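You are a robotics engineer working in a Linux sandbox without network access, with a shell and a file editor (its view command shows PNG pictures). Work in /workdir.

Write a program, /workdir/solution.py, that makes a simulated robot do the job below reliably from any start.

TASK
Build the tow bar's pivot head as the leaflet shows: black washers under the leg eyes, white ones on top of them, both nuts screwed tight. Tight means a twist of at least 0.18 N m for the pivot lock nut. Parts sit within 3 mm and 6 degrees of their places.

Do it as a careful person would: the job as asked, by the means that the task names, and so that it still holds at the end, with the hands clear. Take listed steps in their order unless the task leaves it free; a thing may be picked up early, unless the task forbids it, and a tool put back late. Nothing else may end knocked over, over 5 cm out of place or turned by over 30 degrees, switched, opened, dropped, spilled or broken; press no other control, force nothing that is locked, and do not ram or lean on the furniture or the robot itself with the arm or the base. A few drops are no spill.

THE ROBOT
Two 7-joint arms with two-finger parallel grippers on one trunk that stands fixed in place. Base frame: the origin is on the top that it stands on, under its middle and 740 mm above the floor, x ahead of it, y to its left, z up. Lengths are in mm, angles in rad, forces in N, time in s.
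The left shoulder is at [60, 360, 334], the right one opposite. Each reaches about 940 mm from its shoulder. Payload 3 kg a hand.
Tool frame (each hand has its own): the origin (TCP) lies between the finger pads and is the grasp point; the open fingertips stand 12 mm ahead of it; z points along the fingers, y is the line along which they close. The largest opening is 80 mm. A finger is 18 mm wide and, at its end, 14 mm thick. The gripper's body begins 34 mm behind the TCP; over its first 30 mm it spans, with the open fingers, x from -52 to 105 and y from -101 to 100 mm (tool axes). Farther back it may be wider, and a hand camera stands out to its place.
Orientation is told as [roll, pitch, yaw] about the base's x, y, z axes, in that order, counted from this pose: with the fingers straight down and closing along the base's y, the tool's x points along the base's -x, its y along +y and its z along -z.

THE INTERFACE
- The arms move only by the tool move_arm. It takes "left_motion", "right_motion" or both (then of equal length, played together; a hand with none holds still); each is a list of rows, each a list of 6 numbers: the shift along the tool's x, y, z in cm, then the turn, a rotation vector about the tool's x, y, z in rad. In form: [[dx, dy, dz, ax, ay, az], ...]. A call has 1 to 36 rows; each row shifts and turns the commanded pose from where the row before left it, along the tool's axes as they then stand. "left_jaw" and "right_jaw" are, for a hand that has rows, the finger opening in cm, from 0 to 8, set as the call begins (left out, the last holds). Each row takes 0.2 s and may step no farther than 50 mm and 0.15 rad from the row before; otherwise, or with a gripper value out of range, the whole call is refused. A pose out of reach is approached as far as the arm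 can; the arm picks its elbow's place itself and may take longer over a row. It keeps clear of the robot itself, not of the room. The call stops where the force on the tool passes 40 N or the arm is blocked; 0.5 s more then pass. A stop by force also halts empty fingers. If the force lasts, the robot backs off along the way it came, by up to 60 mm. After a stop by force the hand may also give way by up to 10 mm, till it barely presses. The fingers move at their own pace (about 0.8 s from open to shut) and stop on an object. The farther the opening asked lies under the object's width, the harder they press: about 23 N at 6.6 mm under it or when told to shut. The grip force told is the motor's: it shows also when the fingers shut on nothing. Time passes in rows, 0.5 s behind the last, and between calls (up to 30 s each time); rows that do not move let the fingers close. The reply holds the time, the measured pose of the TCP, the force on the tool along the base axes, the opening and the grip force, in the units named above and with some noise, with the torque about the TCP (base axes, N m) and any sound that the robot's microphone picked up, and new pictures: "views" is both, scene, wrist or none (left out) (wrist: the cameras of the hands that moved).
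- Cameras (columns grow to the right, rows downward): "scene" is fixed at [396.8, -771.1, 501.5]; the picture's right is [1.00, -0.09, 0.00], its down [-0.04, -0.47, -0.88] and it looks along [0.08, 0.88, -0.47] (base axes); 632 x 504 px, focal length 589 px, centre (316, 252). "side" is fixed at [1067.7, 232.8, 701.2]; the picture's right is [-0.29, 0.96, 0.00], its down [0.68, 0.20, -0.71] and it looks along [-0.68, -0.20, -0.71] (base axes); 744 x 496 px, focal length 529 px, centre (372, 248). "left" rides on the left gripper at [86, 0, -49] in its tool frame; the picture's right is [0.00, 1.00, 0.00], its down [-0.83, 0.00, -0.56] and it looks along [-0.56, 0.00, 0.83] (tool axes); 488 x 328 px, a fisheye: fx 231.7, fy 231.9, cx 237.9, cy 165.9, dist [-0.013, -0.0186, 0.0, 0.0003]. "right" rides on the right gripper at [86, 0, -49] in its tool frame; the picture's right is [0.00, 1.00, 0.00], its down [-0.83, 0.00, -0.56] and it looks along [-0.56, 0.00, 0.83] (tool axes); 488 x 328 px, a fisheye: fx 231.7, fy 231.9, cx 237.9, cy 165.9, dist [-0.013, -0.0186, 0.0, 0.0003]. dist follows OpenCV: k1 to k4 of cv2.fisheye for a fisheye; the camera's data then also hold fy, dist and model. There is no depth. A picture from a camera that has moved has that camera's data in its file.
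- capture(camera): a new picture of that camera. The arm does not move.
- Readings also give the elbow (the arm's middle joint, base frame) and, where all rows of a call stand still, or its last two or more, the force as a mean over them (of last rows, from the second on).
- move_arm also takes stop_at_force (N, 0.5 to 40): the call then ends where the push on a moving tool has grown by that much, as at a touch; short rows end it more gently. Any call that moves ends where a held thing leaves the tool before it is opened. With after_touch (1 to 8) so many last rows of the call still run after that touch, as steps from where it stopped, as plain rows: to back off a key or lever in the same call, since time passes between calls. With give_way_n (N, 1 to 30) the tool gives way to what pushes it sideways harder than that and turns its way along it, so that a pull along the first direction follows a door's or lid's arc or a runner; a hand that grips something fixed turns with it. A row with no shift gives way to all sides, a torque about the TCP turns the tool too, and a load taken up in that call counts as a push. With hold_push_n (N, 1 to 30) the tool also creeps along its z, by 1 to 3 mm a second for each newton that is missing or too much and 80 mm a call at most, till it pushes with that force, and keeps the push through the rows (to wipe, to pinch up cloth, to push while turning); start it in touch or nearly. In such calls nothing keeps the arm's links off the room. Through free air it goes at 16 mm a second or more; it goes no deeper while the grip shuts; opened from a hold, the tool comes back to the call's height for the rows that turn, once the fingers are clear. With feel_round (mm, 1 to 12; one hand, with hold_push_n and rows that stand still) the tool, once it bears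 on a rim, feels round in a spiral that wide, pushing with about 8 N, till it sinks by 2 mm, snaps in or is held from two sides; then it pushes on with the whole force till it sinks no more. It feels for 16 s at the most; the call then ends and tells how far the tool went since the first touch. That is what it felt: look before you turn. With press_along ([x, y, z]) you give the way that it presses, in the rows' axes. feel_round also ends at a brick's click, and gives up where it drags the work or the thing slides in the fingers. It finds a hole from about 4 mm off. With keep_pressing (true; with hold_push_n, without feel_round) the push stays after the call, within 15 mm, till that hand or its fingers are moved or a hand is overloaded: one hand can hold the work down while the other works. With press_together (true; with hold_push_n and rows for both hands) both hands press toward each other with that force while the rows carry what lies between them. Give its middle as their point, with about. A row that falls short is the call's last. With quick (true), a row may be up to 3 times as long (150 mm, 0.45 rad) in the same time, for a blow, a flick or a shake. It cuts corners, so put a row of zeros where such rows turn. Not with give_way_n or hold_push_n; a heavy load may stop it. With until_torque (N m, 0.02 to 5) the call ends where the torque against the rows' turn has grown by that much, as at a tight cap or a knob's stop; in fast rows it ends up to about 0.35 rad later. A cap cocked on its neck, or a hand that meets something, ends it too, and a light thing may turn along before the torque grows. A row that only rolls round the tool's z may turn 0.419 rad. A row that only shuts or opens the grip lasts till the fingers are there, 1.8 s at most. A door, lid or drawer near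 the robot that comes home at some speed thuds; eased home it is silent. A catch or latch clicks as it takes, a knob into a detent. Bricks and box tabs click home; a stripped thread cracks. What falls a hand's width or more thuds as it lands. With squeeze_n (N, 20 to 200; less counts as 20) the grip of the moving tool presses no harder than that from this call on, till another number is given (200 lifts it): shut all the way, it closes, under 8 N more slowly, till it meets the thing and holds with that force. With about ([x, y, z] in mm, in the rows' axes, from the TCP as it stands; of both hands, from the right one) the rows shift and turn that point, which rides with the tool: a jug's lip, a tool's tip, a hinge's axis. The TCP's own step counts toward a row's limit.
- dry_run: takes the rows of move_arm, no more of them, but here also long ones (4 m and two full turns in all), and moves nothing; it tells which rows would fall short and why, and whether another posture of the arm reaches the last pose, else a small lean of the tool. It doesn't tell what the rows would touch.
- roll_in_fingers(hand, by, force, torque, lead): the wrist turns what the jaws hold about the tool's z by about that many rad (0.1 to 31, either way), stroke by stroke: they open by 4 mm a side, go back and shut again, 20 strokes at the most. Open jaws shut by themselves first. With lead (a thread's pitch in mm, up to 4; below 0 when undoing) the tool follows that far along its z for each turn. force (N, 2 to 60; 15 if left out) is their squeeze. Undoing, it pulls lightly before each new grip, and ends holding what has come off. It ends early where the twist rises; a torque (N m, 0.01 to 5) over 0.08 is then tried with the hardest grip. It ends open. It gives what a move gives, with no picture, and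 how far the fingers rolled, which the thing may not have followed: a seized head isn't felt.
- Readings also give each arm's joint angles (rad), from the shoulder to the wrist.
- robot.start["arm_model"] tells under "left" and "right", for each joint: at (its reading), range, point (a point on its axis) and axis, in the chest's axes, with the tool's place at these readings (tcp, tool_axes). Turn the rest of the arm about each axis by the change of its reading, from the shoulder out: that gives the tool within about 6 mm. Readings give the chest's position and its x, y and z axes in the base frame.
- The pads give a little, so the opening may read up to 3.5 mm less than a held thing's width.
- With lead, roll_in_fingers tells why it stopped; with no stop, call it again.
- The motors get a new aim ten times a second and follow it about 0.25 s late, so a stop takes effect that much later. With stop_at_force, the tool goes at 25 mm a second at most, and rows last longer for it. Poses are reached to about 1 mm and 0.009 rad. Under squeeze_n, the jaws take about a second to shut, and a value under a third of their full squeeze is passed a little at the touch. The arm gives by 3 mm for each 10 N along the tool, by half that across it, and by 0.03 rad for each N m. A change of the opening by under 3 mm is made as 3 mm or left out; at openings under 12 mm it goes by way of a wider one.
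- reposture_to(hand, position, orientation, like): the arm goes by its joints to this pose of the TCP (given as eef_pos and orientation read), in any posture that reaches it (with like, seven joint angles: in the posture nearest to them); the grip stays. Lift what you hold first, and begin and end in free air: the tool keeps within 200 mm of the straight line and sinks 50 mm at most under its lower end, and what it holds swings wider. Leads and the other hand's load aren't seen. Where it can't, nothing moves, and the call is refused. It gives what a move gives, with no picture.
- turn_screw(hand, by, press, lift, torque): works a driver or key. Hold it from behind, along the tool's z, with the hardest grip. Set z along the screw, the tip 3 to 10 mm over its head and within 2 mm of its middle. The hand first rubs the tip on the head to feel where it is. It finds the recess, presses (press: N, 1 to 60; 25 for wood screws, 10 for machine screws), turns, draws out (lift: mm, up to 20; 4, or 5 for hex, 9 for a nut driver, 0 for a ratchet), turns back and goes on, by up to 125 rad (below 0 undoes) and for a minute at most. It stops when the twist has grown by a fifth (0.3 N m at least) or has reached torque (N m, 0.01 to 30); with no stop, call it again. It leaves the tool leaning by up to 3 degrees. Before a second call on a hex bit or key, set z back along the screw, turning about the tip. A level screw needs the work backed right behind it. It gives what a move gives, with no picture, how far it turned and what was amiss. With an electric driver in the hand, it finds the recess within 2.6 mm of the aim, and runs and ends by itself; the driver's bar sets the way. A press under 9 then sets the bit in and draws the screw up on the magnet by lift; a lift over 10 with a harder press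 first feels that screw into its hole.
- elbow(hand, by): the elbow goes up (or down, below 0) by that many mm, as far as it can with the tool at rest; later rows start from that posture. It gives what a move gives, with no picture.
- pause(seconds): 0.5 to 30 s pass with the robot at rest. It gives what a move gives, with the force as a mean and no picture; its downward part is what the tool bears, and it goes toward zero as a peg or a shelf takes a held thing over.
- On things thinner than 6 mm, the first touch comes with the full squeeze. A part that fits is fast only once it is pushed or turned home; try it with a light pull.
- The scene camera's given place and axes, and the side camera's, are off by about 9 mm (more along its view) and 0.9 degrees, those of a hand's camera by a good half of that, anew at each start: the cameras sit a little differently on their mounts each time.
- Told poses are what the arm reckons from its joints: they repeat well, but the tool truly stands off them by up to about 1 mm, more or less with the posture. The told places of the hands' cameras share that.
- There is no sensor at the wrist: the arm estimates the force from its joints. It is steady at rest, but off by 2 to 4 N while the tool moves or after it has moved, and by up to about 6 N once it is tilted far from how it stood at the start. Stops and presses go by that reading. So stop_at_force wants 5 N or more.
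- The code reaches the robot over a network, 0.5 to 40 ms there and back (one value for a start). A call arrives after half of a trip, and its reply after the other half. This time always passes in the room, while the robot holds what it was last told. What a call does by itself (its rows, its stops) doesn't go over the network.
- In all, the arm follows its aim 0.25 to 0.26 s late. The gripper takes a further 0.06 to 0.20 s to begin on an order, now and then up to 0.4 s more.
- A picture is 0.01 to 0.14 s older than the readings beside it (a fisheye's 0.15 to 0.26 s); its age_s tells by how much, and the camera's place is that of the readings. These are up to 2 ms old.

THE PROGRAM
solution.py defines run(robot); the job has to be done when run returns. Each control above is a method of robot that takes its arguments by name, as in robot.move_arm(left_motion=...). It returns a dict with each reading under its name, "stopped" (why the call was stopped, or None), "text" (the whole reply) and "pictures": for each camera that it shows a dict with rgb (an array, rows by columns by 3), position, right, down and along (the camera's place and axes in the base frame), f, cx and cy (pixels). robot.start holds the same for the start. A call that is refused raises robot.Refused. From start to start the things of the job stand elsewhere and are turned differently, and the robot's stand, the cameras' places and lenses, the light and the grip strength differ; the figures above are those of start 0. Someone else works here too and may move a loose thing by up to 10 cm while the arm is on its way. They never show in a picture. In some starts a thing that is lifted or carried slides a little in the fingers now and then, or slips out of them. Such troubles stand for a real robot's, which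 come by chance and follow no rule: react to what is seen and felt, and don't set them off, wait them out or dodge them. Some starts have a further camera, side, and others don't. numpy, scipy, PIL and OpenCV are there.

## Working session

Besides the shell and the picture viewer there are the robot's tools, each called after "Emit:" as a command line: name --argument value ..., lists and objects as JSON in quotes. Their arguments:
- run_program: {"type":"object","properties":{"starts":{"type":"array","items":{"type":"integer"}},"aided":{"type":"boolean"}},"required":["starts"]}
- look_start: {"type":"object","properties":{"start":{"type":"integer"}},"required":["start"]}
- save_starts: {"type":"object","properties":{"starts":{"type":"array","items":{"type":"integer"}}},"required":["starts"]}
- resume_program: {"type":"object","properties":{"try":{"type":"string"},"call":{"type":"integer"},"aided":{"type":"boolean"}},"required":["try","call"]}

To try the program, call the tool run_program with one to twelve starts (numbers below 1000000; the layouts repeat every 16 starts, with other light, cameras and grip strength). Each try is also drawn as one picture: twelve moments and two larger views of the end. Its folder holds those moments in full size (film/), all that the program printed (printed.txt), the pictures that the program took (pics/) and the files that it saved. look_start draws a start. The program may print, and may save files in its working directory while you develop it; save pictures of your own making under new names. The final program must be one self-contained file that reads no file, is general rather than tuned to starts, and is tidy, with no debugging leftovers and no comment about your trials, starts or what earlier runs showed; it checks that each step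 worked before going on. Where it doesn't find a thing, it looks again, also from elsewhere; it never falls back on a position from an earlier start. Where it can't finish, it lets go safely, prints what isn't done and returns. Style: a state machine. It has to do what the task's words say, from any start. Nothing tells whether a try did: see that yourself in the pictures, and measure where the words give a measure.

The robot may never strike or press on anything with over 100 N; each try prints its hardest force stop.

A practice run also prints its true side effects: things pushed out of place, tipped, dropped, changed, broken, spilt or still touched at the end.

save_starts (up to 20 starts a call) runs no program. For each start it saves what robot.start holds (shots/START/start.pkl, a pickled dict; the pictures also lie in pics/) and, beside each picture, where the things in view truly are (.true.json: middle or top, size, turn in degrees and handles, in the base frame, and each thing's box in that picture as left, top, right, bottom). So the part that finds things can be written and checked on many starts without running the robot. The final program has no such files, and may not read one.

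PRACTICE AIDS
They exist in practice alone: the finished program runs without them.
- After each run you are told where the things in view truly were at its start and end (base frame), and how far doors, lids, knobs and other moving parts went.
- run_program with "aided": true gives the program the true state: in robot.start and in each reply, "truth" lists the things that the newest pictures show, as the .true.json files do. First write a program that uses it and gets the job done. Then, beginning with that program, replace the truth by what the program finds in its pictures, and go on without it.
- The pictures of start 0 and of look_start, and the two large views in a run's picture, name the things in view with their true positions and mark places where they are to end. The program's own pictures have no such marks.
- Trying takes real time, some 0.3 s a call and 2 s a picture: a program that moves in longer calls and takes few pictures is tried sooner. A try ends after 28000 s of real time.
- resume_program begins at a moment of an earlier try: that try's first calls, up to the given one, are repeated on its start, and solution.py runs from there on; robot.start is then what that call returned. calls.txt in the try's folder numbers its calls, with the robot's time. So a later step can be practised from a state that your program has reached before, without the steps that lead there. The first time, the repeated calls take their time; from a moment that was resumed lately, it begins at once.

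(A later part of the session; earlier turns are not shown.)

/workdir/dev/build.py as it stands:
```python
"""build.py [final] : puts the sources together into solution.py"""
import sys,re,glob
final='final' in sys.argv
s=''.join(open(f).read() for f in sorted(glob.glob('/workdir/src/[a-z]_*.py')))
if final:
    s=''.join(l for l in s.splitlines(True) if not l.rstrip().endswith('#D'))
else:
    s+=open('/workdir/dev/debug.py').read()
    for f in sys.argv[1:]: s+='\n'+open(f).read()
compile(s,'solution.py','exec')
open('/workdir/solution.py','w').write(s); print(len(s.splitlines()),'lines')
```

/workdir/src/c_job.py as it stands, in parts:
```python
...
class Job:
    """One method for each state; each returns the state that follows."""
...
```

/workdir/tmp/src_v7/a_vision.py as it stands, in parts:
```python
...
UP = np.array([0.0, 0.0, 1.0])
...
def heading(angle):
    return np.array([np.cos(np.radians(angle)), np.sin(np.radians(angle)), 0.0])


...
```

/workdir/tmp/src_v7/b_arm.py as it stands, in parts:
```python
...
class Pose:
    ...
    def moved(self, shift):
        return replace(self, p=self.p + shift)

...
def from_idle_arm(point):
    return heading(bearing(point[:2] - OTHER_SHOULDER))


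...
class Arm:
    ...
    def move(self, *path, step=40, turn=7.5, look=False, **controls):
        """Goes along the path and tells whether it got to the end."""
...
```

```bash
cd /workdir && sed -n 1,330p src/a_vision.py
```

```text
"""Builds the tow bar's pivot head on its yoke, as the leaflet shows.

The order is: bumper, bushings, black washers, leg eyes, white washers, top plate, bolt washers,
lock nuts. The left arm does the work by its hand camera, with the right one parked. Each part is
found by its colour and outline, measured from two sides, gripped, measured again in the hand,
lowered by touch and then checked in its place. Job is the state machine.

Lengths are in mm and angles in degrees.
"""
import copy
from collections import Counter
from dataclasses import dataclass, replace
from enum import Enum, auto
from functools import cached_property
from itertools import product

import cv2
import numpy as np
from scipy.spatial.transform import Rotation

# ---------------------------------------------------------------------------------------------
# Geometry
# ---------------------------------------------------------------------------------------------

UP = np.array([0.0, 0.0, 1.0])


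def unit(v):
    return v / (np.linalg.norm(v, axis=-1, keepdims=True) + 1e-12)


def heading(angle):
    return np.array([np.cos(np.radians(angle)), np.sin(np.radians(angle)), 0.0])


def bearing(v):
    return float(np.degrees(np.arctan2(v[1], v[0])))


def wrap(angle, period=360.0):
    return (angle + period / 2) % period - period / 2


def apart(a, b):
    """Distance in the ground plan."""
    return float(np.hypot(a[0] - b[0], a[1] - b[1]))


def ramp(value, low, high):
    return np.clip((value - low) / (high - low), 0.0, 1.0)


def grid(*axes):
    return np.array(list(product(*axes)), float)


def axes_of(place):
    """Axes of a place [x, y, z, yaw, tilt about x, tilt about y], or of several."""
    place = np.asarray(place)
    tilt = Rotation.from_rotvec(place[..., [4, 5, 5]] * (1, 1, 0), degrees=True)
    return (tilt * Rotation.from_rotvec(place[..., 3:4] * UP, degrees=True)).as_matrix()


def point_of(place, local):
    return place[:3] + np.asarray(local, float) @ axes_of(place).T


def place_from(origin, axes):
    hinge = np.cross(UP, axes[:, 2])
    tilt = unit(hinge) * np.arctan2(np.linalg.norm(hinge), axes[2, 2])
    yaw = bearing(Rotation.from_rotvec(-tilt).apply(axes[:, 0]))
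    return np.array([*origin, yaw, *np.degrees(tilt[:2])])


def tilt_of(place):
    return float(np.hypot(place[4], place[5]))


# ---------------------------------------------------------------------------------------------
# The things of the job
# ---------------------------------------------------------------------------------------------

ALWAYS, FAR, NEAR = 0, 1, -1  # on which side of a thing, seen from the camera, an edge shows


def circle(radius, z, shows=ALWAYS, x=0.0, y=0.0, count=32):
    """Edge points as rows of point, tangent and side. A negative radius makes a hole."""
    angle = 2 * np.pi * (np.arange(count) + 0.5) / count
    return np.array([[x + abs(radius) * c, y + abs(radius) * s, z,
                      -s * np.sign(radius), c * np.sign(radius), 0, shows]
                     for c, s in zip(np.cos(angle), np.sin(angle))])


def lines(corners, z, shows=ALWAYS, count=12):
    """Edge points along corners that are listed with the material on their left."""
    corners = np.column_stack([corners, np.broadcast_to(z, len(corners))])
    return np.array([[*(a + t * (b - a)), *unit(b - a), shows]
                     for a, b in zip(corners, corners[1:])
                     for t in np.linspace(0.08, 0.92, count)])


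def rectangle(half, front, back):
    return [(-half, front), (half, front), (half, back), (-half, back), (-half, front)]


def arc(radius, angles):
    return [radius * heading(angle)[:2] for angle in angles]


def arch(radius, y, axis, angles, shows=ALWAYS):
    """Edge points along a circle that stands across y, with its middle at the height axis."""
    across, rise = np.transpose(arc(radius, angles))
    return lines([(np.sign(y) * x, y) for x in across], axis + rise, shows, 1)


def lying(radius, length):
    """Outline of a cylinder that lies along y."""
    outline = []
    for end, (side, shows) in product((1, -1), ((1, FAR), (-1, NEAR))):
        x, rise = radius * heading(side * 162)[:2]
        outline += [arch(radius, end * length / 2, radius, side * np.arange(18, 163, 12), shows),
                    lines(end * np.array([(x, length / 2), (x, -length / 2)]), radius + rise, shows)]
    return outline


@dataclass(frozen=True)
class Grip:
    """A way to take a thing."""
    width: float        # between the pads
    side: float = 0.0   # the hand's yaw, counted from the thing's own
    y: float = 0.0      # where along the thing
    shift: float = 0.0  # of the fingers along their width, to get past a neighbour
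    rise: float = 0.0   # of the fingers over their usual height, to keep the hand off a bolt


def grips(width, sides=range(0, 360, 15), spots=(0,), shifts=(0,), rises=(0,)):
    return tuple(Grip(width, side, y, shift, rise)
                 for rise, y, shift, side in product(rises, spots, shifts, sides))


@dataclass(eq=False)
class Kind:
    """A kind of thing. Its origin lies on its underside, on the axis of its hole."""
    name: str
    colour: str
    height: float
    outline: list            # edges at which its colour ends
    radius: float            # of the blob that it makes in a picture
    details: tuple = ()      # further edges
    middle: float = 0.0      # y of the blob
    period: float = 0.0      # turn after which it looks the same; 0 if round
    level: float = 0.0       # height at which it is usually laid out
    tips: float = 0.0        # height of the fingertips over its underside, if nothing stops them
    grips: tuple = ()        # the ways to take it, the best first
    give: float = 3.5        # how much less than its width the jaws may read when they hold it
    lies: bool = False       # on its side, so that it looks the same when rolled about its y
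    trim: tuple = ()         # points of a blue ring that tell it from other metal

    @property
    def thin(self):
        return self.height < 5

    @property
    def width(self):
        return self.grips[0].width

    @cached_property
    def border(self):
        return np.vstack(self.outline)

    @cached_property
    def edges(self):
        return np.vstack([*self.outline, *self.details])

    @cached_property
    def hull(self):
        """Points that span its body."""
        return np.vstack([self.edges[:, :3] * (1, 1, 0) + z * UP for z in (0, self.height)])

    @cached_property
    def bounds(self):
        return np.array([self.hull.min(axis=0), self.hull.max(axis=0)])

    def leeway(self, shift, rise, turn, tilt=0):
        return [shift, shift, rise, turn if self.period else 0, tilt, tilt]


LEVELS = (0.0, 4.0, 13.0)  # bench, tray floor, tray rails
DECK = 51.0                # top of the yoke's tube, and of the top plate
TALLEST = 37.0             # top of the tallest loose part
BOLT_X, BOLT_TOP, PIN_TOP, BUSHING_TOP = 46.0, 73.0, 32.0, 43.0
SPLAY, ASIDE = 18.0, (0, 5, -5)
YOKE_PLATE = [(-32, 68), (-78.1, 22), (-78.1, -32.2), (78.1, -32.2), (78.1, 22), (32, 68)]
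HEXAGON = arc(13.8, range(0, 361, 60))
THRUST_EDGES = [circle(22.9, 2.8, FAR), circle(22.9, 1.4, NEAR),
                circle(-12.5, 3.1, FAR), circle(-12.4, 1.8, NEAR)]

YOKE = Kind("yoke", "grey", 30, radius=90, middle=45, period=360,
            outline=[lines(YOKE_PLATE, 10.7, FAR), lines(YOKE_PLATE, 0.0, NEAR),
                     lines(rectangle(25.05, 48.6, 164.9), 47.8, FAR)],
            details=(lines(rectangle(20.15, 92.85, 107.15), DECK, count=8),
                     circle(6.4, BOLT_TOP, x=-BOLT_X), circle(6.4, BOLT_TOP, x=BOLT_X)))
BUMPER = Kind("red bumper", "red", 28, radius=15, level=4, tips=19, give=6,
              grips=grips(24, rises=(0, 3)),
              outline=[circle(12.9, 27.2, FAR), circle(12.8, 0.6, NEAR)],
              details=(circle(-5.45, 27.3, count=20),))
BUSHING = Kind("bushing", "orange", 31, radius=14, level=4, tips=21, grips=grips(24, rises=(0, 4)),
               outline=[circle(11.8, 30.6, FAR), circle(11.65, 0.4, NEAR)],
               details=(circle(11.95, 30.2, NEAR), circle(-8.3, 30.35)))
BLACK = Kind("black thrust washer", "dark", 4, THRUST_EDGES, radius=23, level=13, tips=-3.5,
             grips=grips(46))
WHITE = Kind("white thrust washer", "white", 4, THRUST_EDGES, radius=23, level=13, tips=-2.2,
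             grips=grips(46))
LEG = Kind("leg eye", "grey", 23, radius=23, period=360, level=4, tips=14,
           outline=[circle(22.5, 22.5, count=40)[np.r_[0:25, 35:40]],
                    circle(-12.95, 22.6, FAR), circle(-12.9, 21.2, NEAR),
                    lines([(-12.3, -22), (-12.3, -91.8), (12.3, -91.8), (12.3, -22)], 22.6)],
           grips=grips(25, (-90, 90), (-34, -47, -60))
           + grips(45, [*range(-45, 46, 15), *range(135, 226, 15)]))
PLATE = Kind("top plate", "green", 8, radius=65, period=180, level=13, tips=0.5,
             outline=[lines(rectangle(72, -25, 25), 7.7, FAR), lines(rectangle(72, -25, 25), 0.3, NEAR),
                      circle(-8.6, 8, FAR, x=-BOLT_X), circle(-8.6, 8, FAR, x=BOLT_X)],
             grips=grips(50, (0, 180), shifts=(0, 20, -20)))
WASHER = Kind("bolt washer", "grey", 3, radius=15, tips=-3, grips=grips(30, shifts=ASIDE),
              outline=[circle(14.3, 3.0, FAR), circle(14.55, 1.7, NEAR),
                       circle(-8.85, 2.9, FAR), circle(-8.75, 1.85, NEAR)])
NUT = Kind("lock nut", "blue", 16, radius=11, level=4, tips=5,
           outline=[circle(11.1, 15.15), circle(-8.25, 15.7, FAR), circle(-8.2, 14.8, NEAR)],
           grips=grips(24, range(30, 390, 60)))


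def toppled(kind, radius, length):
    """A round part that lies on its side, to be taken across or by its ends."""
    across = grips(24, (-90, 90), shifts=ASIDE)
    by_ends = grips(length, (0, 180), shifts=ASIDE, rises=(0, 6, 2 * radius - 13))
    return Kind(f"fallen {kind.name}", kind.colour, 2 * radius, lying(radius, length), radius=15,
                period=180, tips=7, grips=across + by_ends, give=kind.give, lies=True)


# How the parts that can topple look when they have. A nut's sloping faces mirror the bench.
FALLEN = {
    BUMPER: [toppled(BUMPER, 12.9, 27.6)],
    BUSHING: [toppled(BUSHING, 11.9, 30.6)],
    NUT: [Kind("fallen lock nut", "grey", 24, [lines(rectangle(6.9, -8, 5.6), 24, count=8)],
               details=(arch(11.1, 7.8, 12, range(30, 151, 12)),
                        lines(rectangle(13.8, -8, 5.6), 12, NEAR, 2)),
               trim=(arch(10.8, 7.2, 12, range(40, 141, 20)),), radius=9, period=360, tips=7, lies=True,
               grips=grips(26, [-90], shifts=ASIDE) + grips(16, (0, 180), shifts=ASIDE, rises=(0, 6))),
          Kind("upturned lock nut", "grey", 16,
               [lines(HEXAGON, 15, FAR, 6), lines(HEXAGON, 1, NEAR, 6)], details=(circle(-8, 16),),
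               radius=13, period=60, tips=7, grips=grips(24, range(0, 360, 60)))]}


# ---------------------------------------------------------------------------------------------
# Seeing
# ---------------------------------------------------------------------------------------------

FINGER_ROW = 235                          # the fingers stand in a hand's picture below this row
BENCH_TINT = np.array([1.21, 1.0, 0.77])  # the bench top's colour under white light


def sample(image, pixels, method=cv2.INTER_LINEAR):
    pixels = np.asarray(pixels, np.float32)
    if not pixels.size:
        return np.zeros(pixels.shape[:-1] + image.shape[2:])
    flat = pixels.reshape(-1, *pixels.shape[-2:])
    values = cv2.remap(image, flat[..., 0], flat[..., 1], method)
    return values.reshape(pixels.shape[:-1] + image.shape[2:])


class Picture:
    """A picture of a hand camera, with the camera's mount error taken out of its place."""

    def __init__(self, data, mount, bench):
        u, _, vt = np.linalg.svd(np.array([data["right"], data["down"], data["along"]]).T)
        self.told = np.array(data["position"], float), u @ vt
        self.focal = np.array([data["f"], data["fy"]])
        self.centre = np.array([data["cx"], data["cy"]])
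        self.bend = np.append(data["dist"][::-1], 1.0)
        self.rgb = cv2.GaussianBlur(data["rgb"].astype(np.float32), (0, 0), 0.6)
        self.bench = bench
        self.n = data.get("n")  #D
        self.clear = np.zeros(self.rgb.shape[:2], np.uint8)  # what lens and fingers leave free
        cv2.circle(self.clear, self.centre.astype(int), 228, 1, -1)
        self.clear[:4] = self.clear[FINGER_ROW:] = 0
        self.set_mount(mount)

    def set_mount(self, mount):
        position, axes = self.told
        self.p = position + axes @ mount[:3]
        self.R = axes @ Rotation.from_rotvec(mount[3:], degrees=True).as_matrix()

    def with_mount(self, mount):
        other = copy.copy(self)
        other.set_mount(mount)
        return other

    @cached_property
    def colours(self):
        """For each colour name, how well each pixel fits it, from 0 to 1."""
        red, green, blue = np.moveaxis(np.log((self.rgb + 3) / (self.bench + 3) * BENCH_TINT), 2, 0)
        r, b = red - green, blue - green
        cool = ramp(b - r, -0.38, -0.18)
        maps = {"red": ramp(r, 0.65, 0.95) * ramp(b - r, -1.9, -1.6) * ramp(red, -0.9, -0.5),
                "green": ramp(-r, 0.06, 0.18) * ramp(-b, 0.0, 0.1),
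                "blue": ramp(b - r, 0.02, 0.25)}
        near_red = cv2.dilate(maps["red"] * ramp(b, -0.5, -0.3), np.ones((7, 7), np.uint8))
        maps["orange"] = ramp(r, 0.23, 0.35) * ramp(b, -0.35, -0.5) * (1 - near_red)
        maps["grey"] = cool * (1 - maps["green"]) * ramp(b - r, 0.4, 0.2)
        maps["dark"] = maps["grey"] * ramp(green, 0.3, -0.05)
        maps["white"] = maps["grey"] * ramp(green, 0.0, 0.3)
        maps["ground"] = (1 - cool) * ramp(r, 0.38, 0.28)
        yellow = ramp(cv2.GaussianBlur(b, (0, 0), 1.0), -0.55, -0.85)
        steps = [np.hypot(*np.gradient(cv2.GaussianBlur(image, (0, 0), 1.0)))
                 for image in (green, yellow / 2)]
        maps["clutter"] = np.maximum(ramp(np.maximum(*steps), 0.025, 0.08), 1 - maps["ground"])
        return {name: image.astype(np.float32) for name, image in maps.items()}

    def project(self, points):
        q = (points - self.p) @ self.R
        off = np.hypot(q[..., 0], q[..., 1]) + 1e-9
        angle = np.arctan2(off, q[..., 2])
        scale = angle * np.polyval(self.bend, angle ** 2) / off
        return q[..., :2] * scale[..., None] * self.focal + self.centre

    def shows(self, pixels):
        row, column = (np.clip(pixels[..., 1 - k], 0, self.clear.shape[k] - 1).round().astype(int)
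                       for k in (0, 1))
        return self.clear[row, column] > 0
```

```bash
cd /workdir && sed -n 330,632p src/a_vision.py; cat dev/debug.py dev/res.py dev/t2.py
```

```text
    def silhouette(self, points):
        """The pixels that a body spanned by these points covers, with a margin."""
        hull = cv2.convexHull(self.project(points).round().astype(np.int32))
        mask = cv2.fillConvexPoly(np.zeros_like(self.clear), hull, 1)
        return cv2.polylines(mask, [hull], True, 1, 7) > 0

    def without(self, hidden):
        """The same picture, less these pixels."""
        other = copy.copy(self)
        other.clear = self.clear * ~hidden
        return other

    def on_dark(self, area):
        """The same picture, with the dark surface that fills most of an area counted as ground."""
        light, other = self.rgb[..., 1] + 3, copy.copy(self)
        if (area & (self.clear > 0)).any():
            usual = np.percentile(light[area & (self.clear > 0)], 40)
            dull = (area * ramp(light / usual, 1.8, 1.4) * self.colours["grey"]).astype(np.float32)
            other.colours = dict(self.colours, grey=self.colours["grey"] - dull,
                                 ground=np.maximum(self.colours["ground"], dull))
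        return other

    def in_hand(self, origin, axes):
        """The same picture in the hand's frame, with the room between the fingers counted in."""
        other = copy.copy(self)
        other.p, other.R = (self.p - origin) @ axes, axes.T @ self.R
        other.clear = np.zeros_like(self.clear)
        other.clear[4:-4, 20:-20] = 1
        return other

    def plan(self, colour, z, step):
        """A colour as it would lie on the level z: the points, the colour and what is in view."""
        span = np.arange(-1.2, 1.2, step / (self.p[2] - z)) * (self.p[2] - z)
        x, y = np.meshgrid(self.p[0] + span, self.p[1] + span)
        points = np.stack([x, y, np.full_like(x, z)], axis=-1)
        pixels = self.project(points)
        return points, sample(self.colours[colour], pixels), self.shows(pixels)

    def edges_near(self, points, tangents, reach):
        """The strongest edge within reach pixels across each point: pixels, normals, found."""
        pixels = self.project(points)
        along = unit(self.project(points + 0.05 * tangents) - pixels)
        normal = along[:, ::-1] * (1, -1)
        offsets = np.arange(-reach - 1, reach + 1.01, 0.25)
        line = pixels[:, None] + offsets[:, None] * normal[:, None]
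        profile = sum(sample(self.rgb, line + k * along[:, None], cv2.INTER_CUBIC)
                      for k in (-1, 0, 1)) / 3
        slope = np.linalg.norm(profile[:, 4:] - profile[:, :-4], axis=2)
        before, here, after, offsets = slope[:, :-2], slope[:, 1:-1], slope[:, 2:], offsets[3:-3]
        strength = here * ((here > before) & (here >= after)) * np.exp(-(offsets / reach) ** 2 / 2)
        peak = np.arange(len(points)), strength.argmax(axis=1)
        curve = np.minimum(before[peak] - 2 * here[peak] + after[peak], -1e-6)
        offset = offsets[peak[1]] + 0.125 * (before[peak] - after[peak]) / curve
        return pixels + offset[:, None] * normal, normal, strength[peak] > 0.045 * self.bench[1]


def set_out(edges, place, picture):
    """Edges of a thing at one place or at several: points, tangents, outward normals, shown."""
    axes = np.swapaxes(axes_of(place), -1, -2)
    points = edges[:, :3] @ axes + place[..., None, :3]
    outward = np.cross(edges[:, 3:6], UP) @ axes
    shown = ((picture.p - points) * outward).sum(axis=-1) * edges[:, 6] <= 0
    return points, edges[:, 3:6] @ axes, outward, shown


def contrast(picture, kind, places, margin=1.5):
    """For each place, how much more of the kind's colour lies inside its outline than outside."""
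    places = np.atleast_2d(places)
    points, _, outward, shown = set_out(kind.border, places, picture)
    inside, outside = (picture.project(points + k * margin * outward) for k in (-1, 1))
    colour = picture.colours[kind.colour]
    gain = (sample(colour, inside) - sample(colour, outside)) * picture.shows(outside)
    for ring in kind.trim:
        blue = sample(picture.colours["blue"], picture.project(set_out(ring, places, picture)[0]))
        gain *= 1.5 * ramp(blue.mean(axis=1, keepdims=True), 0, 0.6)
    return (gain * shown).sum(axis=1) / shown.sum(axis=1)


def adjust(scene, guess, spread, reaches, start=None):
    """Fits values so that the edges of scene(values) fall on those in the pictures.

    scene gives (picture, edges, place) triples; spread is each value's leeway about guess, 0 to
    hold it. Returns the values and the share of the edge points that fit.
    """
    guess, spread = np.array(guess, float), np.array(spread, float)
    values = np.array(guess if start is None else start, float)
    free = np.flatnonzero(spread)
    stiffness = spread[free] ** -2
    for reach in reaches:
        matches, total = [], 0
        for picture, edges, place in scene(values):
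            points, tangents, _, shown = set_out(edges, place, picture)
            pixels, normals, found = picture.edges_near(points, tangents, reach)
            shown &= picture.shows(pixels)
            total += shown.sum()
            matches.append([a[shown & found] for a in (edges[:, :3], pixels, normals)])

        def misses(trial):
            return np.concatenate([
                ((picture.project(point_of(place, local)) - pixels) * normals).sum(axis=1)
                for (picture, _, place), (local, pixels, normals) in zip(scene(trial), matches)])

        miss = misses(values)
        slopes = np.stack([(misses(values + 1e-3 * e) - miss) / 1e-3
                           for e in np.eye(len(values))[free]], axis=1)
        step = np.zeros(len(free))
        for _ in range(6):
            weighted = slopes.T / (1 + ((miss + slopes @ step) / (reach / 4)) ** 2)
            step = -np.linalg.solve(weighted @ slopes + np.diag(stiffness),
                                    weighted @ miss + stiffness * (values - guess)[free])
        values[free] += step
    return values, float((np.abs(miss + slopes @ step) < 0.75).sum() / max(total, 20))


def fit(pictures, kind, place, spread, reaches=(4, 3, 2, 1.5)):
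    return adjust(lambda at: [(p, kind.edges, at) for p in pictures], place, spread, reaches)


def blobs(picture, kind, level, count):
    """Middles of the patches that have about the kind's colour and size, the clearest first."""
    step = max(1.25, kind.radius / 15)
    points, colour, shown = picture.plan(kind.colour, level + kind.height, step)
    ground = picture.plan("ground", level + kind.height, step)[1]
    span = np.arange(-round(1.5 * kind.radius / step), round(1.5 * kind.radius / step) + 1) * step
    off = np.hypot(*np.meshgrid(span, span)) / kind.radius
    disc, band = (off < 1).astype(np.float32), ((off > 1.15) & (off < 1.5)).astype(np.float32)
    other = np.maximum(ground, 0.4 * (1 - colour))
    score = (cv2.filter2D(colour * shown, -1, disc / disc.sum())
             * cv2.filter2D(other * shown, -1, band / band.sum()) ** 2)
    peaks = (score >= cv2.dilate(score, np.ones(disc.shape, np.uint8)[::2, ::2])) & (score > 0.02)
    return points[peaks][np.argsort(-score[peaks])[:count]] - kind.height * UP


def starkest(picture, kind, places, margin):
    return places[contrast(picture, kind, places, margin).argmax()]


def tilted(kind, centres, tilts, step, yaw=0.0):
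    """Places of a thing, tilted by these angles and every way, with its middle at the centres."""
    places = np.array([[*centre, yaw, *tilt * heading(way)[:2]]
                       for tilt in tilts for way in range(0, 360, step) for centre in centres])
    places[:, :3] -= kind.height / 2 * axes_of(places)[:, :, 2]
    return places


def settle(picture, kind, middle, leaning=False):
    """The place of a thing that lies about a blob's middle, and a score from 0 to 1."""
    span = np.linspace(-1, 1, 9) * min(0.8 * kind.radius, 28)
    yaws = np.arange(0, kind.period, 7.5) if kind.period else [0]
    places = grid(middle[0] + span, middle[1] + span, [middle[2]], yaws, [0], [0])
    places[:, :3] -= kind.middle * axes_of(places)[:, :, 1]
    if leaning:
        centres = grid(span[2:-2], span[2:-2], [0]) + middle + kind.height * UP
        places = tilted(kind, centres + 7 * unit(picture.p - middle), (20, 38), 30)
    step = span[1] - span[0]
    place = starkest(picture, kind, places, max(1.5, 0.8 * step))
    for scale in (0.5, 0.25):
        span = np.arange(-2, 3) * scale
        moves = grid(span * step, span * step, [0], span * 6 if kind.period else [0], [0], [0])
        place = starkest(picture, kind, place + moves, max(1.2, scale * step))
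    place, share = fit([picture], kind, place, kind.leeway(3, 6, 3, 8 * leaning))
    return place, share * float(contrast(picture, kind, place)[0])


def make_out(picture, kind, middle):
    """The same, whether it lies flat or, being a ring, leans on something."""
    flat = settle(picture, kind, middle)
    return best([flat, settle(picture, kind, middle, True)]) if kind.thin and flat[1] < 0.3 else flat


def finds(pictures, kind, count, level=None, where=np.any):
    """Places, each with its score, at which the pictures may show a thing of that kind."""
    return [make_out(picture, kind, middle) for picture in pictures
            for middle in blobs(picture, kind, level or kind.level, count) if where(middle)]


def best(results):
    """Of pairs of a place and a score, the one that scores highest."""
    return max(results, key=lambda result: result[1], default=(None, 0.0))


def assess(pictures, kind, place, spread, reaches=(4, 3, 2, 1.5)):
    """A fitted place and its quality, from 0 to 2: edges that fit plus contrast in colour."""
    place, share = fit(pictures, kind, place, spread, reaches)
    return place, share + float(np.mean([contrast(picture, kind, place) for picture in pictures]))


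def crossing(pictures, points):
    """The point nearest to the lines of sight from each camera through its point."""
    across = [np.eye(3) - np.outer(d, d) for d in (unit(q - p.p) for p, q in zip(pictures, points))]
    return np.linalg.solve(sum(across) + 1e-4 * np.eye(3),
                           sum(a @ p.p for a, p in zip(across, pictures)) + 1e-4 * points[0])


def centre_of(pictures, kind, rough):
    """The middle of the blob near a rough place, by its directions in these pictures."""
    middles = [min([rough[:3] + 25, *blobs(picture, kind, rough[2], 12)], key=lambda m: apart(m, rough))
               for picture in pictures]
    return crossing(pictures, np.array(middles) + kind.height * UP)


def fit_flat(pictures, kind, place, levels):
    """Place and quality of a thing that lies flat, from where the first picture alone put it."""
    sight = place[:3] + kind.height * UP - pictures[0].p
    origins = (place[:3] + sight * (level - place[2]) / sight[2] for level in levels)
    return best(assess(pictures, kind, [*origin, place[3], 0, 0], kind.leeway(4, 6, 4), (5, 3, 2, 1.5))
                for origin in origins)


def fit_leaning(pictures, kind, centre, guesses):
    """Place and quality of a thing that leans on something, by its centre or from other guesses."""
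    span = np.arange(-4, 5, 2)
    centres = centre + grid(span, span, 1.5 * span[1:-1])
    places = tilted(kind, centres, (15, 28, 41), 20, guesses[0][3])
    score = sum(contrast(picture, kind, places, 2.0) for picture in pictures).reshape(-1, len(centres))
    places = places.reshape(len(score), -1, 6)[np.arange(len(score)), score.argmax(axis=1)]
    return best(assess(pictures, kind, guess, kind.leeway(3, 3, 4, 8), (5, 4, 3, 2, 1.5))
                for guess in [*guesses, *places[np.argsort(-score.max(axis=1))[:6]]])


def unrolled(kind, place):
    """The same place of a thing that lies on its side, with no roll about its length."""
    along = axes_of(place)[:, 1]
    across = unit(np.cross(along, UP))
    axes = np.column_stack([across, along, np.cross(across, along)])
    return place_from(point_of(place, kind.height / 2 * UP) - kind.height / 2 * axes[:, 2], axes)


def measure(pictures, kind, rough):
    """A thing's place by pictures from two sides, and the quality of the fit."""
    centre = centre_of(pictures, kind, rough)
    raised = make_out(pictures[0], kind, centre - kind.height / 2 * UP)[0]
    place, quality = best([fit_flat(pictures, kind, rough, (rough[2], raised[2], *LEVELS)),
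                           fit_flat(pictures, kind, raised, [raised[2]])])
    leaning, merit = fit_leaning(pictures, kind, centre, [place, rough])
    if kind.lies:
        leaning = unrolled(kind, leaning)
    note("  " + kind.name[-9:], place[:4], quality, "leaning", leaning, merit, pic=True)  #D
    level = min(LEVELS, key=lambda z: abs(z - place[2]))
    if merit > quality + (0.1 if kind.thin else 0.2) and tilt_of(leaning) > 5:
        place, quality = leaning, merit
    elif abs(level - place[2]) < 2.5:
        place[2] = level
        place = fit(pictures, kind, place, kind.leeway(3, 0, 3))[0]
    return place, quality * (-2 < place[2] < BOLT_TOP + 5)


def bench_colour(shots):
    """The usual colour of the warm, pale surface that fills the middle of these pictures."""
    rgb = np.vstack([shot["rgb"][10:150:4, 100:380:4].reshape(-1, 3) for shot in shots]) + 1.0
    r, b = np.log(rgb[:, [0, 2]] / rgb[:, 1:2]).T
    return np.median(rgb[(r > 0.06) & (r < 0.42) & (b < -0.12) & (b > -0.62)], axis=0)


def seen(pictures, colour, points):
    """A colour at points, one layer for each picture; nan where it does not show them."""
    layers = []
    for picture in pictures:
        pixels = picture.project(points)
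        layers.append(np.where(picture.shows(pixels), sample(picture.colours[colour], pixels), np.nan))
    return np.array(layers)


def clutter(pictures, patches):
    """How far each patch of points is from bare ground, by the picture that shows it barest."""
    return np.nan_to_num(seen(pictures, "clutter", patches), nan=1.0).mean(axis=-1).min(axis=0)


def crowding(pictures, points):
    """How many of these points may lie in a loose thing or a tray, for all that the pictures show."""
    points = points[points[:, 2] < TALLEST]
    if not len(points):
        return 0
    ground = np.nan_to_num(seen(pictures, "ground", points)).max(axis=0) > 0.5
    bare = clutter(pictures, points[:, None]) < 0.5
    return int((~np.where(points[:, 2] < LEVELS[-1] + 1, bare, ground)).sum())


def flats_of_nut(pictures, place):
    """The direction of a nut's flats, from the metal that its corners add around the blue ring."""
    angles = np.arange(0, 360, 5)
    rim = np.array([place[:3] + r * heading(a) + 13 * UP for a in angles for r in (12.3, 13.0)])
    metal = np.nansum(1 - seen(pictures, "ground", rim), axis=0)
    sixfold = np.sum(metal * np.exp(6j * np.radians(np.repeat(angles, 2))))
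    return float(np.degrees(np.angle(sixfold))) / 6 + 30


def find_leaflet(pictures, yoke):
    """The foot of the sheet that stands behind the yoke: a point, its way back, its half width."""
    along, found = np.arange(-400.0, 401.0, 10.0), []
    for angle in yoke[3] + np.arange(-45, 46, 2):
        back, side = heading(angle + 90), heading(angle)
        feet = (yoke[:3] + np.arange(100.0, 450.0, 4.0)[:, None, None] * back
                + along[:, None] * side)
        border = seen(pictures, "white", feet + 6 * back) * seen(pictures, "ground", feet - 6 * back)
        border = np.nan_to_num(border).max(axis=0)
        row = border.sum(axis=1).argmax()
        if border[row].sum() > 12:
            ends = np.percentile(along[border[row] > 0.3], [2, 98])
            middle = feet[row].mean(axis=0) + ends.mean() * side
            found.append(((middle, back, max(np.ptp(ends), 420) / 2), border[row].sum()))
    return best(found)[0]


class Spy:
    now = None
    def __init__(s, robot):
        s.r, s.start, s.Refused, s.n, s.pic, s.t, s.dry = robot, robot.start, robot.Refused, 0, 0, 0, 0
        Spy.now, s.keys = s, {'truth'}
    def __getattr__(s, name):
        def call(**kw):
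            s.n += 1; s.dry += name == "dry_run"
            reply = getattr(s.r, name)(**kw)
            if reply.get("pictures"):
                s.pic += 1
                for d in reply["pictures"].values(): d["n"] = s.pic
            for k in set(reply) - set(s.start) - s.keys:
                if not any(w in k for w in ("stopped in", "mean force", "in reach", "went since", "leant", "fall short", "stops so", "heard", "joints allow")): s.keys.add(k); note("  key", k, reply[k])
            s.t = reply.get("time", s.t)
            if reply.get("stopped") and "as much as was asked" not in reply["stopped"] and "feel_round" not in kw: note("  !!", s.n, name, reply["stopped"])
            for line in reply["text"].split("\n"):
                if "sound" in line or "heard" in line: note("  !!", s.n, line)
                if "leant" in line or "approached as far" in line: note("  !!", s.n, line, reply.get("left_eef_pos"), reply.get("left_elbow"))
            return reply
        return call


def note(*args, t=False, pic=False, extra=None):
    def f(a):
        if isinstance(a, (np.ndarray, list)) and len(a) and not isinstance(a[0], tuple):
            return "[" + " ".join(f"{v:.1f}" for v in np.ravel(a)) + "]"
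        return f"{a:.2f}" if isinstance(a, (float, np.floating)) else str(a)
    s = Spy.now
    tail = [f"t={s.t:.0f} #{s.n}"] * t + [f"pic{s.pic}"] * pic
    if extra: tail += [l for l in extra["text"].split("\n") if not l.startswith(("left_", "right_", "chest", "time", "truth", "stops so", "left joints", "right joints"))]
    LOG.write(" ".join([*map(f, args), *tail]) + "\n"); LOG.flush()


LOG = open("log.txt", "w")

FITS = []
_fit = fit
def fit(pictures, kind, place, spread, reaches=(4, 3, 2, 1.5)):
    import sys, pickle
    out = _fit(pictures, kind, place, spread, reaches)
    who = sys._getframe(1).f_code.co_name
    if who not in ("settle", "assess"):
        with open("fits.pkl", "ab") as f:
            pickle.dump(dict(who=who, kind=kind.name, guess=np.array(place), place=out[0], share=out[1], bench=pictures[0].bench,
                             pics=[(p.n, p.p, p.R, np.packbits(p.clear[::4, ::4])) for p in pictures]), f)
    return out


RESUME = GOTO = None
def watch(job, state):
    import pickle, base64, zlib
    global RESUME
    if RESUME:
        d = pickle.loads(zlib.decompress(base64.b64decode(RESUME))); RESUME = None
        state = State[GOTO or d["state"]]; d.pop("state"); d.pop("call"); pose, job.arm.aimed_axes = d.pop("arm"); job.arm.pose = Pose(*pose)
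        K = {s.kind.name: s.kind for s in STEPS}; d["leads"] = {K[k]: v for k, v in d["leads"].items()}; d["sought"] = K[d.get("sought", d["kind"])]; d["kind"] = K.get(d["kind"], d["sought"])
        d["grip"] = Grip(*d.get("grip", (d["kind"].width,))); job.__dict__.update(d)
    note(state.name, job.done, t=True)
    d = {k: v for k, v in job.__dict__.items() if k not in ("robot", "arm", "scan", "close_ups", "leads")}
    d.update(grip=tuple(job.grip.__dict__.values()), state=state.name, kind=job.kind.name, sought=job.sought.name, call=Spy.now.n, leads={k.name: v for k, v in job.leads.items()},
             arm=((job.arm.pose.p, job.arm.pose.yaw, job.arm.pose.lean), job.arm.aimed_axes))
    with open("states.pkl", "ab") as f: pickle.dump(d, f)
    return state
"""res.py RUN STATE DONE [nth] : writes dev/hook.py that resumes there; prints the call"""
import sys,pickle,base64,zlib
def stream(f):
    with open(f,'rb') as h:
        while True:
            try: yield pickle.load(h)
            except EOFError: return
if __name__=='__main__':
    run,state,done=sys.argv[1:4]; n=int((sys.argv+[0])[4])
    d=[d for d in stream(f'/workdir/runs/{run}/states.pkl') if d['state']==state and d['done']==int(done)][n]
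    open('/workdir/dev/hook.py','w').write('RESUME = %r\n'%base64.b64encode(zlib.compress(pickle.dumps(d))).decode()); print('call',d['call'])

GOTO = "SURVEY"
def carry(self): print("GOT IT"); return None
Job.carry = carry
```

```bash
cd /workdir && cut -c1-220 runs/046_start106/log.txt | tail -70; grep -n "" runs/046_start106/calls.txt | sed -n 975,1003p | cut -c1-200
```

```text
no survey from 415 5
SURVEY 11 t=644 #8163
no survey from 525 295
no survey from 290 130
no survey from 120 -75
no survey from 225 -190
no survey from 420 0
no survey from 600 200
no survey from 330 -90
no survey from 390 -305
no survey from 580 -115
no survey from 415 5
SURVEY 11 t=644 #8213
no survey from 525 295
no survey from 290 130
no survey from 120 -75
no survey from 225 -190
no survey from 420 0
no survey from 600 200
no survey from 330 -90
no survey from 390 -305
no survey from 580 -115
no survey from 415 5
SURVEY 11 t=644 #8263
no survey from 525 295
no survey from 290 130
no survey from 120 -75
no survey from 225 -190
no survey from 420 0
no survey from 600 200
no survey from 330 -90
no survey from 390 -305
no survey from 580 -115
no survey from 415 5
SURVEY 11 t=644 #8293
no survey from 525 295
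no survey from 290 130
no survey from 120 -75
no survey from 225 -190
no survey from 420 0
no survey from 600 200
no survey from 330 -90
no survey from 390 -305
no survey from 580 -115
no survey from 415 5
SURVEY 11 t=644 #8343
no survey from 525 295
no survey from 290 130
no survey from 120 -75
no survey from 225 -190
no survey from 420 0
no survey from 600 200
no survey from 330 -90
no survey from 390 -305
no survey from 580 -115
no survey from 415 5
SURVEY 11 t=644 #8393
Traceback (most recent call last):
  File "solution.py", line 1003, in run
    state = getattr(self, state.name.lower())()
  File "solution.py", line 1204, in survey
    earlier = self.attempt("find the next part", 6) + (self.done > 0)
              ~~~~~~~~~~~~^^^^^^^^^^^^^^^^^^^^^^^^^
  File "solution.py", line 1019, in attempt
    raise Stuck(f"could not {what}")
<run_path>.Stuck: could not find the next part

GIVE_UP 11 t=644 #8393
  !! 8395 left hand out of reach, approached as far as the arm can: row 1 (row 1: the arm would meet the robot's body; short by 13.0 mm and 0.0 rad) [215.1 -349.6 48.2] [275.1 115.1 343.0]
SHORT [0.1 0.1 -151.8] 0.01 {}
975:975 610.6 s dry_run
976:976 615.7 s move_arm
977:977 617.3 s move_arm
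978:978 618.2 s move_arm
979:979 619.1 s move_arm
980:980 620.0 s move_arm
981:981 620.9 s move_arm
982:982 622.9 s move_arm
983:983 625.8 s move_arm
984:984 626.7 s move_arm
985:985 628.4 s move_arm
986:986 629.9 s move_arm
987:987 629.9 s dry_run
988:988 631.2 s move_arm
989:989 631.3 s dry_run
990:990 632.8 s move_arm
991:991 633.0 s dry_run
992:992 638.0 s move_arm
993:993 638.0 s dry_run
994:994 639.5 s move_arm
995:995 640.2 s dry_run
996:996 641.9 s move_arm
997:997 642.7 s move_arm
998:998 643.6 s move_arm
999:999 643.6 s dry_run
1000:1000 643.6 s dry_run
1001:1001 643.7 s dry_run
1002:1002 643.7 s dry_run
1003:1003 643.7 s dry_run
```

```bash
cd /workdir && grep -n "CHOOSE 11" runs/046_start106/log.txt | head -3; n=$(grep -n "CHOOSE 11" runs/046_start106/log.txt | head -1 | cut -d: -f1); sed -n "$n,$((n+32))p" runs/046_start106/log.txt | cut -c1-260; cat dev/t_hook.py | head -30
```

```text
229:CHOOSE 11 t=633 #990
239:CHOOSE 11 t=644 #998
242:CHOOSE 11 t=644 #1433
CHOOSE 11 t=633 #990
bolt washer [(0.9, 216, -354), (0.57, 215, -352), (0.36, 729, 148)]
INSPECT 11 t=633 #990
  lt washer [215.2 -349.5 4.8 0.0] 1.81 leaning [214.9 -349.6 4.5 0.0 2.7 0.8] 1.85 pic92
GRASP 11 t=640 #994
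  above [214.6 -349.7 13.5] -150.00 0 moved [-0.1 0.1 0.0 0.0 0.0 0.0] 0.97 pic93
  key left hand out of reach, approached as far as the arm can row 1 (row 1: the arm would meet the robot's body; short by 5.0 mm and 0.0 rad)
  !! 997 left hand out of reach, approached as far as the arm can: row 1 (row 1: the arm would meet the robot's body; short by 5.0 mm and 0.0 rad) [215.1 -349.7 47.1] [275.1 115.0 342.0]
SHORT [0.5 -0.1 5.6] 0.01 {}
  down [0.5 -0.1 33.6] False [1.0 1.7 -1.0]
CHOOSE 11 t=644 #998
bolt washer [(1.0, 215, -350), (0.36, 729, 148), (0.32, 724, 133)]
INSPECT 11 t=644 #998
CHOOSE 11 t=644 #1433
bolt washer [(0.36, 729, 148), (0.32, 724, 133), (0.3, 718, 139)]
INSPECT 11 t=644 #1433
CHOOSE 11 t=644 #2303
bolt washer [(0.25, 668, 200), (0.22, 666, 209), (0.17, 315, 12)]
INSPECT 11 t=644 #2303
CHOOSE 11 t=644 #3218
bolt washer [(0.17, 315, 12), (0.16, 331, -17), (0.16, 322, 14)]
INSPECT 11 t=644 #3218
CHOOSE 11 t=644 #4133
bolt washer [(0.16, 331, -17), (0.15, 326, -21), (0.14, 339, 11)]
INSPECT 11 t=644 #4133
CHOOSE 11 t=644 #5038
bolt washer [(0.14, 339, 11), (0.14, 351, -1), (0.14, 360, 18)]
INSPECT 11 t=644 #5038
CHOOSE 11 t=644 #5763
bolt washer [(0.14, 360, 18), (0.13, 342, 36), (0.12, 197, -283)]
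INSPECT 11 t=644 #5763
CHOOSE 11 t=644 #6683
bolt washer [(0.13, 342, 36), (0.12, 197, -283), (0.11, 289, 36)]

_choose, _bodies = Job.choose, Job.bodies
def bodies(self, steps): return _bodies(self, steps if steps is LEG_STEPS else [])
def choose(self):
    if self.done == 0:
        self.done = 10
        L = self.leads_for(WASHER); far = min((l for l in L if l[1] > 0.3), key=lambda l: apart(l[0], OTHER_SHOULDER))
        self.leads[WASHER] = [l for l in L if apart(l[0], far[0]) < 30]
    self.leads[WASHER] = [l for l in self.leads_for(WASHER) if l[0][1] < -200 or l[1] > 1]
    if not self.leads[WASHER]: return None
    return _choose(self)
def carry(self): print("GOT IT"); return None
Job.choose, Job.carry, Job.bodies = choose, carry, bodies
```

```bash
cd /workdir && python3 dev/res.py 046_start106 CHOOSE 11 1 && cat > dev/t3.py <<'EOF'

def choose(self):
    arm = self.arm
    here = arm.pose
    def dry(name, *path):
        rows = arm.rows(path, 250, 45)
        t = self.robot.dry_run(left_motion=rows)["text"]
        print(name, "|", t[:230].replace("\n", " "))
    print(arm.p, here, arm.reply["left_joint angles"], arm.reply["right_joint angles"], arm.reply["right_elbow"])
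    dry("up 5", here.moved(5*UP)); dry("down 5", here.moved(-5*UP))
    for d in (3, 10, 30, 100):
        dry(f"out {d}", here.moved(d*from_idle_arm(here.p)))
    dry("out 30 up 100", here.moved(30*from_idle_arm(here.p)), here.moved(30*from_idle_arm(here.p)+100*UP))
    dry("out 10 up 20", here.moved(10*from_idle_arm(here.p)+20*UP))
    for a in (45, 90, -45):
        dry(f"dir {a}", here.moved(20*heading(a)))
    for t in (20, -20):
        dry(f"yaw {t}", replace(here, yaw=here.yaw+t))
        dry(f"lean {t}", replace(here, lean=t/2))
        dry(f"roll {t}", replace(here, roll=t/2))
    try:
        r = self.robot.elbow(hand="left", by=60); print(r["text"][:300], r["left_elbow"], r["left_eef_pos"]); arm.reply = r
    except Exception as e: print("elbow", e)
    dry("up 5", here.moved(5*UP)); dry("down 30", here.moved(-30*UP)); dry("up 100", here.moved(100*UP))
    print(arm.move(here.moved(20*from_idle_arm(here.p))), arm.p, arm.reply["left_elbow"])
    return None
Job.choose = choose
EOF
python3 dev/build.py dev/hook.py dev/t3.py
```

```text
call 998
1904 lines
```

Emit:
resume_program --try "046_start106" --call 998

```text
start 106: the program ran to its end; ended at 646 s after 22 calls; force stops 0; side effects: none; picture: runs/047_start106/film.png
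truly, at the start (base frame, mm): tow bar yoke middle [350.0, -18.0, 37.0], turned 43.0 degrees; pivot bushing middle [116.0, -194.0, 20.0], turned 38.0 degrees; black thrust washer middle [254.0, -346.0, 15.0], turned 38.0 degrees; leg eye middle [579.0, 75.0, 16.0], turned 45.0 degrees; white thrust washer middle [208.0, -287.0, 15.0], turned 38.0 degrees; pivot bolt washer middle [216.0, -352.0, 6.0], turned -171.0 degrees; pivot bushing middle [211.0, -120.0, 20.0], turned 38.0 degrees; black thrust washer middle [325.0, -291.0, 15.0], turned 38.0 degrees; leg eye middle [632.0, 128.0, 16.0], turned 45.0 degrees; white thrust washer middle [279.0, -232.0, 15.0], turned 38.0 degrees; pivot bolt washer middle [207.0, 35.0, 2.0], turned -114.0 degrees; leg bumper middle [163.0, -157.0, 18.0], turned 38.0 degrees; yoke top plate middle [534.0, 216.0, 17.0], turned 45.0 degrees; pivot lock nut middle [713.0, 141.0, 12.0], turned 45.0 degrees; pivot lock nut middle [660.0, 194.0, 12.0], turned 45.0 degrees; pivot leg tray middle [594.0, 156.0, 7.0], turned 45.0 degrees
truly, at the end (base frame, mm): tow bar yoke middle [350.0, -18.0, 37.0], turned 43.0 degrees; pivot bushing middle [361.0, -98.0, 28.0], turned -175.0 degrees; black thrust washer middle [361.0, -98.0, 14.0], turned 82.0 degrees; leg eye middle [376.0, -129.0, 27.0], turned 25.0 degrees; white thrust washer middle [429.0, -36.0, 41.0], turned 93.0 degrees; pivot bolt washer middle [214.0, -349.0, 6.0], turned -172.0 degrees; pivot bushing middle [429.0, -35.0, 28.0], turned -97.0 degrees; black thrust washer middle [429.0, -35.0, 14.0], turned -56.0 degrees; leg eye middle [459.0, -52.0, 27.0], turned 61.0 degrees; white thrust washer middle [361.0, -97.0, 41.0], turned 170.0 degrees; pivot bolt washer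 middle [429.0, -35.0, 53.0], turned 122.0 degrees; leg bumper middle [395.0, -67.0, 26.0], turned 81.0 degrees; yoke top plate middle [396.0, -66.0, 47.0], turned 42.0 degrees; pivot lock nut middle [713.0, 141.0, 12.0], turned 45.0 degrees; pivot lock nut middle [660.0, 194.0, 12.0], turned 45.0 degrees; pivot washer tray middle [232.0, -242.0, 7.0], turned 36.0 degrees
0.244, 0.07, 0.0] rad about the base a
down 5 | every row is in reach
out 3 | every row is in reach
out 10 | every row is in reach
out 30 | every row is in reach
out 100 | every row is in reach
out 30 up 100 | every row is in reach
out 10 up 20 | every row is in reach
dir 45 | every row is in reach
dir 90 | left hand would fall short: row 1 (row 1: the arm would meet the robot's body; short by 20.0 mm and 0.0 rad; another posture of the arm reaches the last pose)
dir -45 | every row is in reach
yaw 20 | left hand would fall short: row 1 (row 1: the arm would meet the robot's body; short by 0.0 mm and 0.14 rad; no clear posture reaches the last pose from here; it does with the tool turned by [-0.401, 0.332, 0.0] rad about the base
lean 20 | every row is in reach
roll 20 | left hand would fall short: row 1 (row 1: the arm would meet the robot's body; short by 0.0 mm and 0.175 rad; no clear posture reaches the last pose from here; it does with the tool turned by [0.227, 0.122, 0.0] rad about the base
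yaw -20 | left hand would fall short: row 1 (row 1: the arm would meet the robot's body; short by 0.0 mm and 0.349 rad; no clear posture reaches the last pose from here; it does with the tool turned by [-0.209, 0.157, 0.0] rad about the bas
lean -20 | left hand would fall short: row 1 (row 1: the arm would meet the robot's body; short by 0.0 mm and 0.175 rad; no clear posture reaches the last pose from here; it does with the tool turned by [-0.122, 0.227, 0.0] rad about the bas
roll -20 | every row is in reach
time: 644.8
left_eef_pos: [214.4, -349.2, 47.7]
left_orientation: [-0.002, 0.007, -2.625]
left_contact_force: [0.9, 1.0, -1.3]
left_torque: [-0.05, 0.14, 0.07]
left_gripper_width: 40.6
left_grip_force: 0.1
left_joint angles: [0.682, 1.292, 1.035, 1.326, -1.138, 1.154, -0.785]
left_elbow: [260.0, 106 [260.0, 106.0, 381.1] [214.4, -349.2, 47.7]
up 5 | left hand would fall short: row 1 (row 1: the arm would meet the robot's body; short by 5.0 mm and 0.0 rad; no clear posture reaches the last pose from here; it does with the tool turned by [-0.244, 0.07, 0.0] rad about the base a
down 30 | left hand would fall short: row 1 (row 1: the arm would meet the robot's body; short by 26.0 mm and 0.0 rad; another posture of the arm reaches the last pose)
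up 100 | left hand would fall short: row 1 (row 1: the arm would meet the robot's body; short by 100.0 mm and 0.0 rad; another posture of the arm reaches the last pose)
True [ 234.2 -348.5   47.3] [264.1, 108.9, 379.1]
```

```bash
cd /workdir && n=$(grep -n "CHOOSE 12" runs/046_start105/log.txt | head -1 | cut -d: -f1); sed -n "$n,$((n+28))p" runs/046_start105/log.txt | cut -c1-220; echo; tail -22 runs/046_start107/log.txt | cut -c1-220
```

```text
CHOOSE 12 t=738 #775
lock nut [(0.27, 663, 194), (0.27, 659, 196), (0.22, 712, 143)]
INSPECT 12 t=738 #775
  lock nut [660.7 194.2 3.7 0.0] 1.64 leaning [659.6 193.8 3.8 0.0 -1.3 3.2] 1.66 pic108
   lock nut [653.5 182.6 18.7 105.3] 0.54 leaning [658.9 193.1 -0.4 104.7 0.2 -0.8] 0.84 pic108
   lock nut [660.1 193.8 4.3 15.4] 0.94 leaning [666.2 200.0 8.1 15.1 25.5 -23.5] 0.93 pic108
GRASP 12 t=752 #779
  above [660.6 194.1 21.5] 14.79 0 moved [-0.3 0.7 0.0 0.0 0.0 0.0] 0.70 pic109
  down [-0.8 -0.1 0.4] False [2.0 -0.5 0.7]
  gripped 23.20 43.50 [0.8 -0.0 -18.0 -15.1 0.2 -0.2]
CARRY 12 t=764 #786
  in hand [0.8 0.1 -18.1 0.0 0.3 1.9] moved [0.0 0.1 -0.1 0.0 0.3 2.1] 0.57
  yoke [-0.2 -0.5 -0.3] 0.97 pic110
INSERT 12 t=770 #788
  lowered 66.33 True [-1.6 -1.0 1.2] [-0.7 -0.3]
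  felt 66.14 [-0.4 -0.8] [0.3 1.3 0.8]
  lowered 66.14 True [0.2 1.1 0.9] [-0.4 -0.8]
SCREW 12 t=790 #797
  stroke 1972.07 65.74 23.20 [3.0 -2.5 -0.8] None
  stroke 1732.00 65.14 23.20 [-1.2 -2.5 0.0] None
  stroke 1491.97 64.13 23.00 [-3.0 -1.5 0.6] None
  !! 810 move_arm stopped in row 3 (left hand): the torque grew by the amount asked; the commanded pose is now the measured one
  stroke 1457.90 63.64 23.00 [2.0 -0.3 0.9] stopped in row 3 (left hand): the torque grew by the amount asked; the commanded pose is now the measured one
  !! 811 move_arm stopped in row 3 (left hand): the torque grew by the amount asked; the commanded pose is now the measured one
  stroke 1439.62 63.63 23.00 [1.0 -0.9 0.2] stopped in row 3 (left hand): the torque grew by the amount asked; the commanded pose is now the measured one
  !! 812 move_arm stopped in row 2 (left hand): the torque grew by the amount asked; the commanded pose is now the measured one
  stroke 1431.03 63.64 23.00 [-1.1 -0.9 0.3] stopped in row 2 (left hand): the torque grew by the amount asked; the commanded pose is now the measured one
  !! 813 move_arm stopped in row 6 (left hand): the torque grew by the amount asked; the commanded pose is now the measured one
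  stroke 1321.54 63.24 23.00 [0.8 -0.4 -1.2] stopped in row 6 (left hand): the torque grew by the amount asked; the commanded pose is now the measured one

  yoke [-0.2 0.1 0.0] 0.90 pic59
  leg [-1.5 0.3 0.9 0.4 2.1 5.6] 1.31
  seated [-1.7 0.2 0.8 0.5 1.9 5.6] 1.30 True
CHOOSE 6 t=433 #248
leg eye [(0.89, 590, 133), (0.73, 591, 135), (0.71, 591, 134)]
INSPECT 6 t=433 #248
  leg eye [590.1 134.3 3.8 45.0] 1.69 leaning [590.0 134.2 4.0 44.6 -0.5 1.1] 1.72 pic61
GRASP 6 t=438 #252
  above [614.2 110.4 30.5] -44.98 0 moved [-0.1 -0.0 0.0 -0.0 0.0 0.0] 0.68 pic62
  down [1.0 -0.1 -0.1] False [-0.9 0.7 1.9]
  gripped 25.60 41.80 [-35.0 -0.7 -26.2 90.0 -0.3 0.3]
CARRY 6 t=453 #262
  !! 264 move_arm stopped in row 4 (left hand): the held thing left the tool; the commanded pose is now the measured one
SET_DOWN 6 t=454 #264
Traceback (most recent call last):
  File "solution.py", line 1003, in run
    state = getattr(self, state.name.lower())()
  File "solution.py", line 1749, in set_down
    raise Stuck(f"found no bare spot for the {self.kind.name}")
<run_path>.Stuck: found no bare spot for the leg eye

GIVE_UP 6 t=454 #264
```

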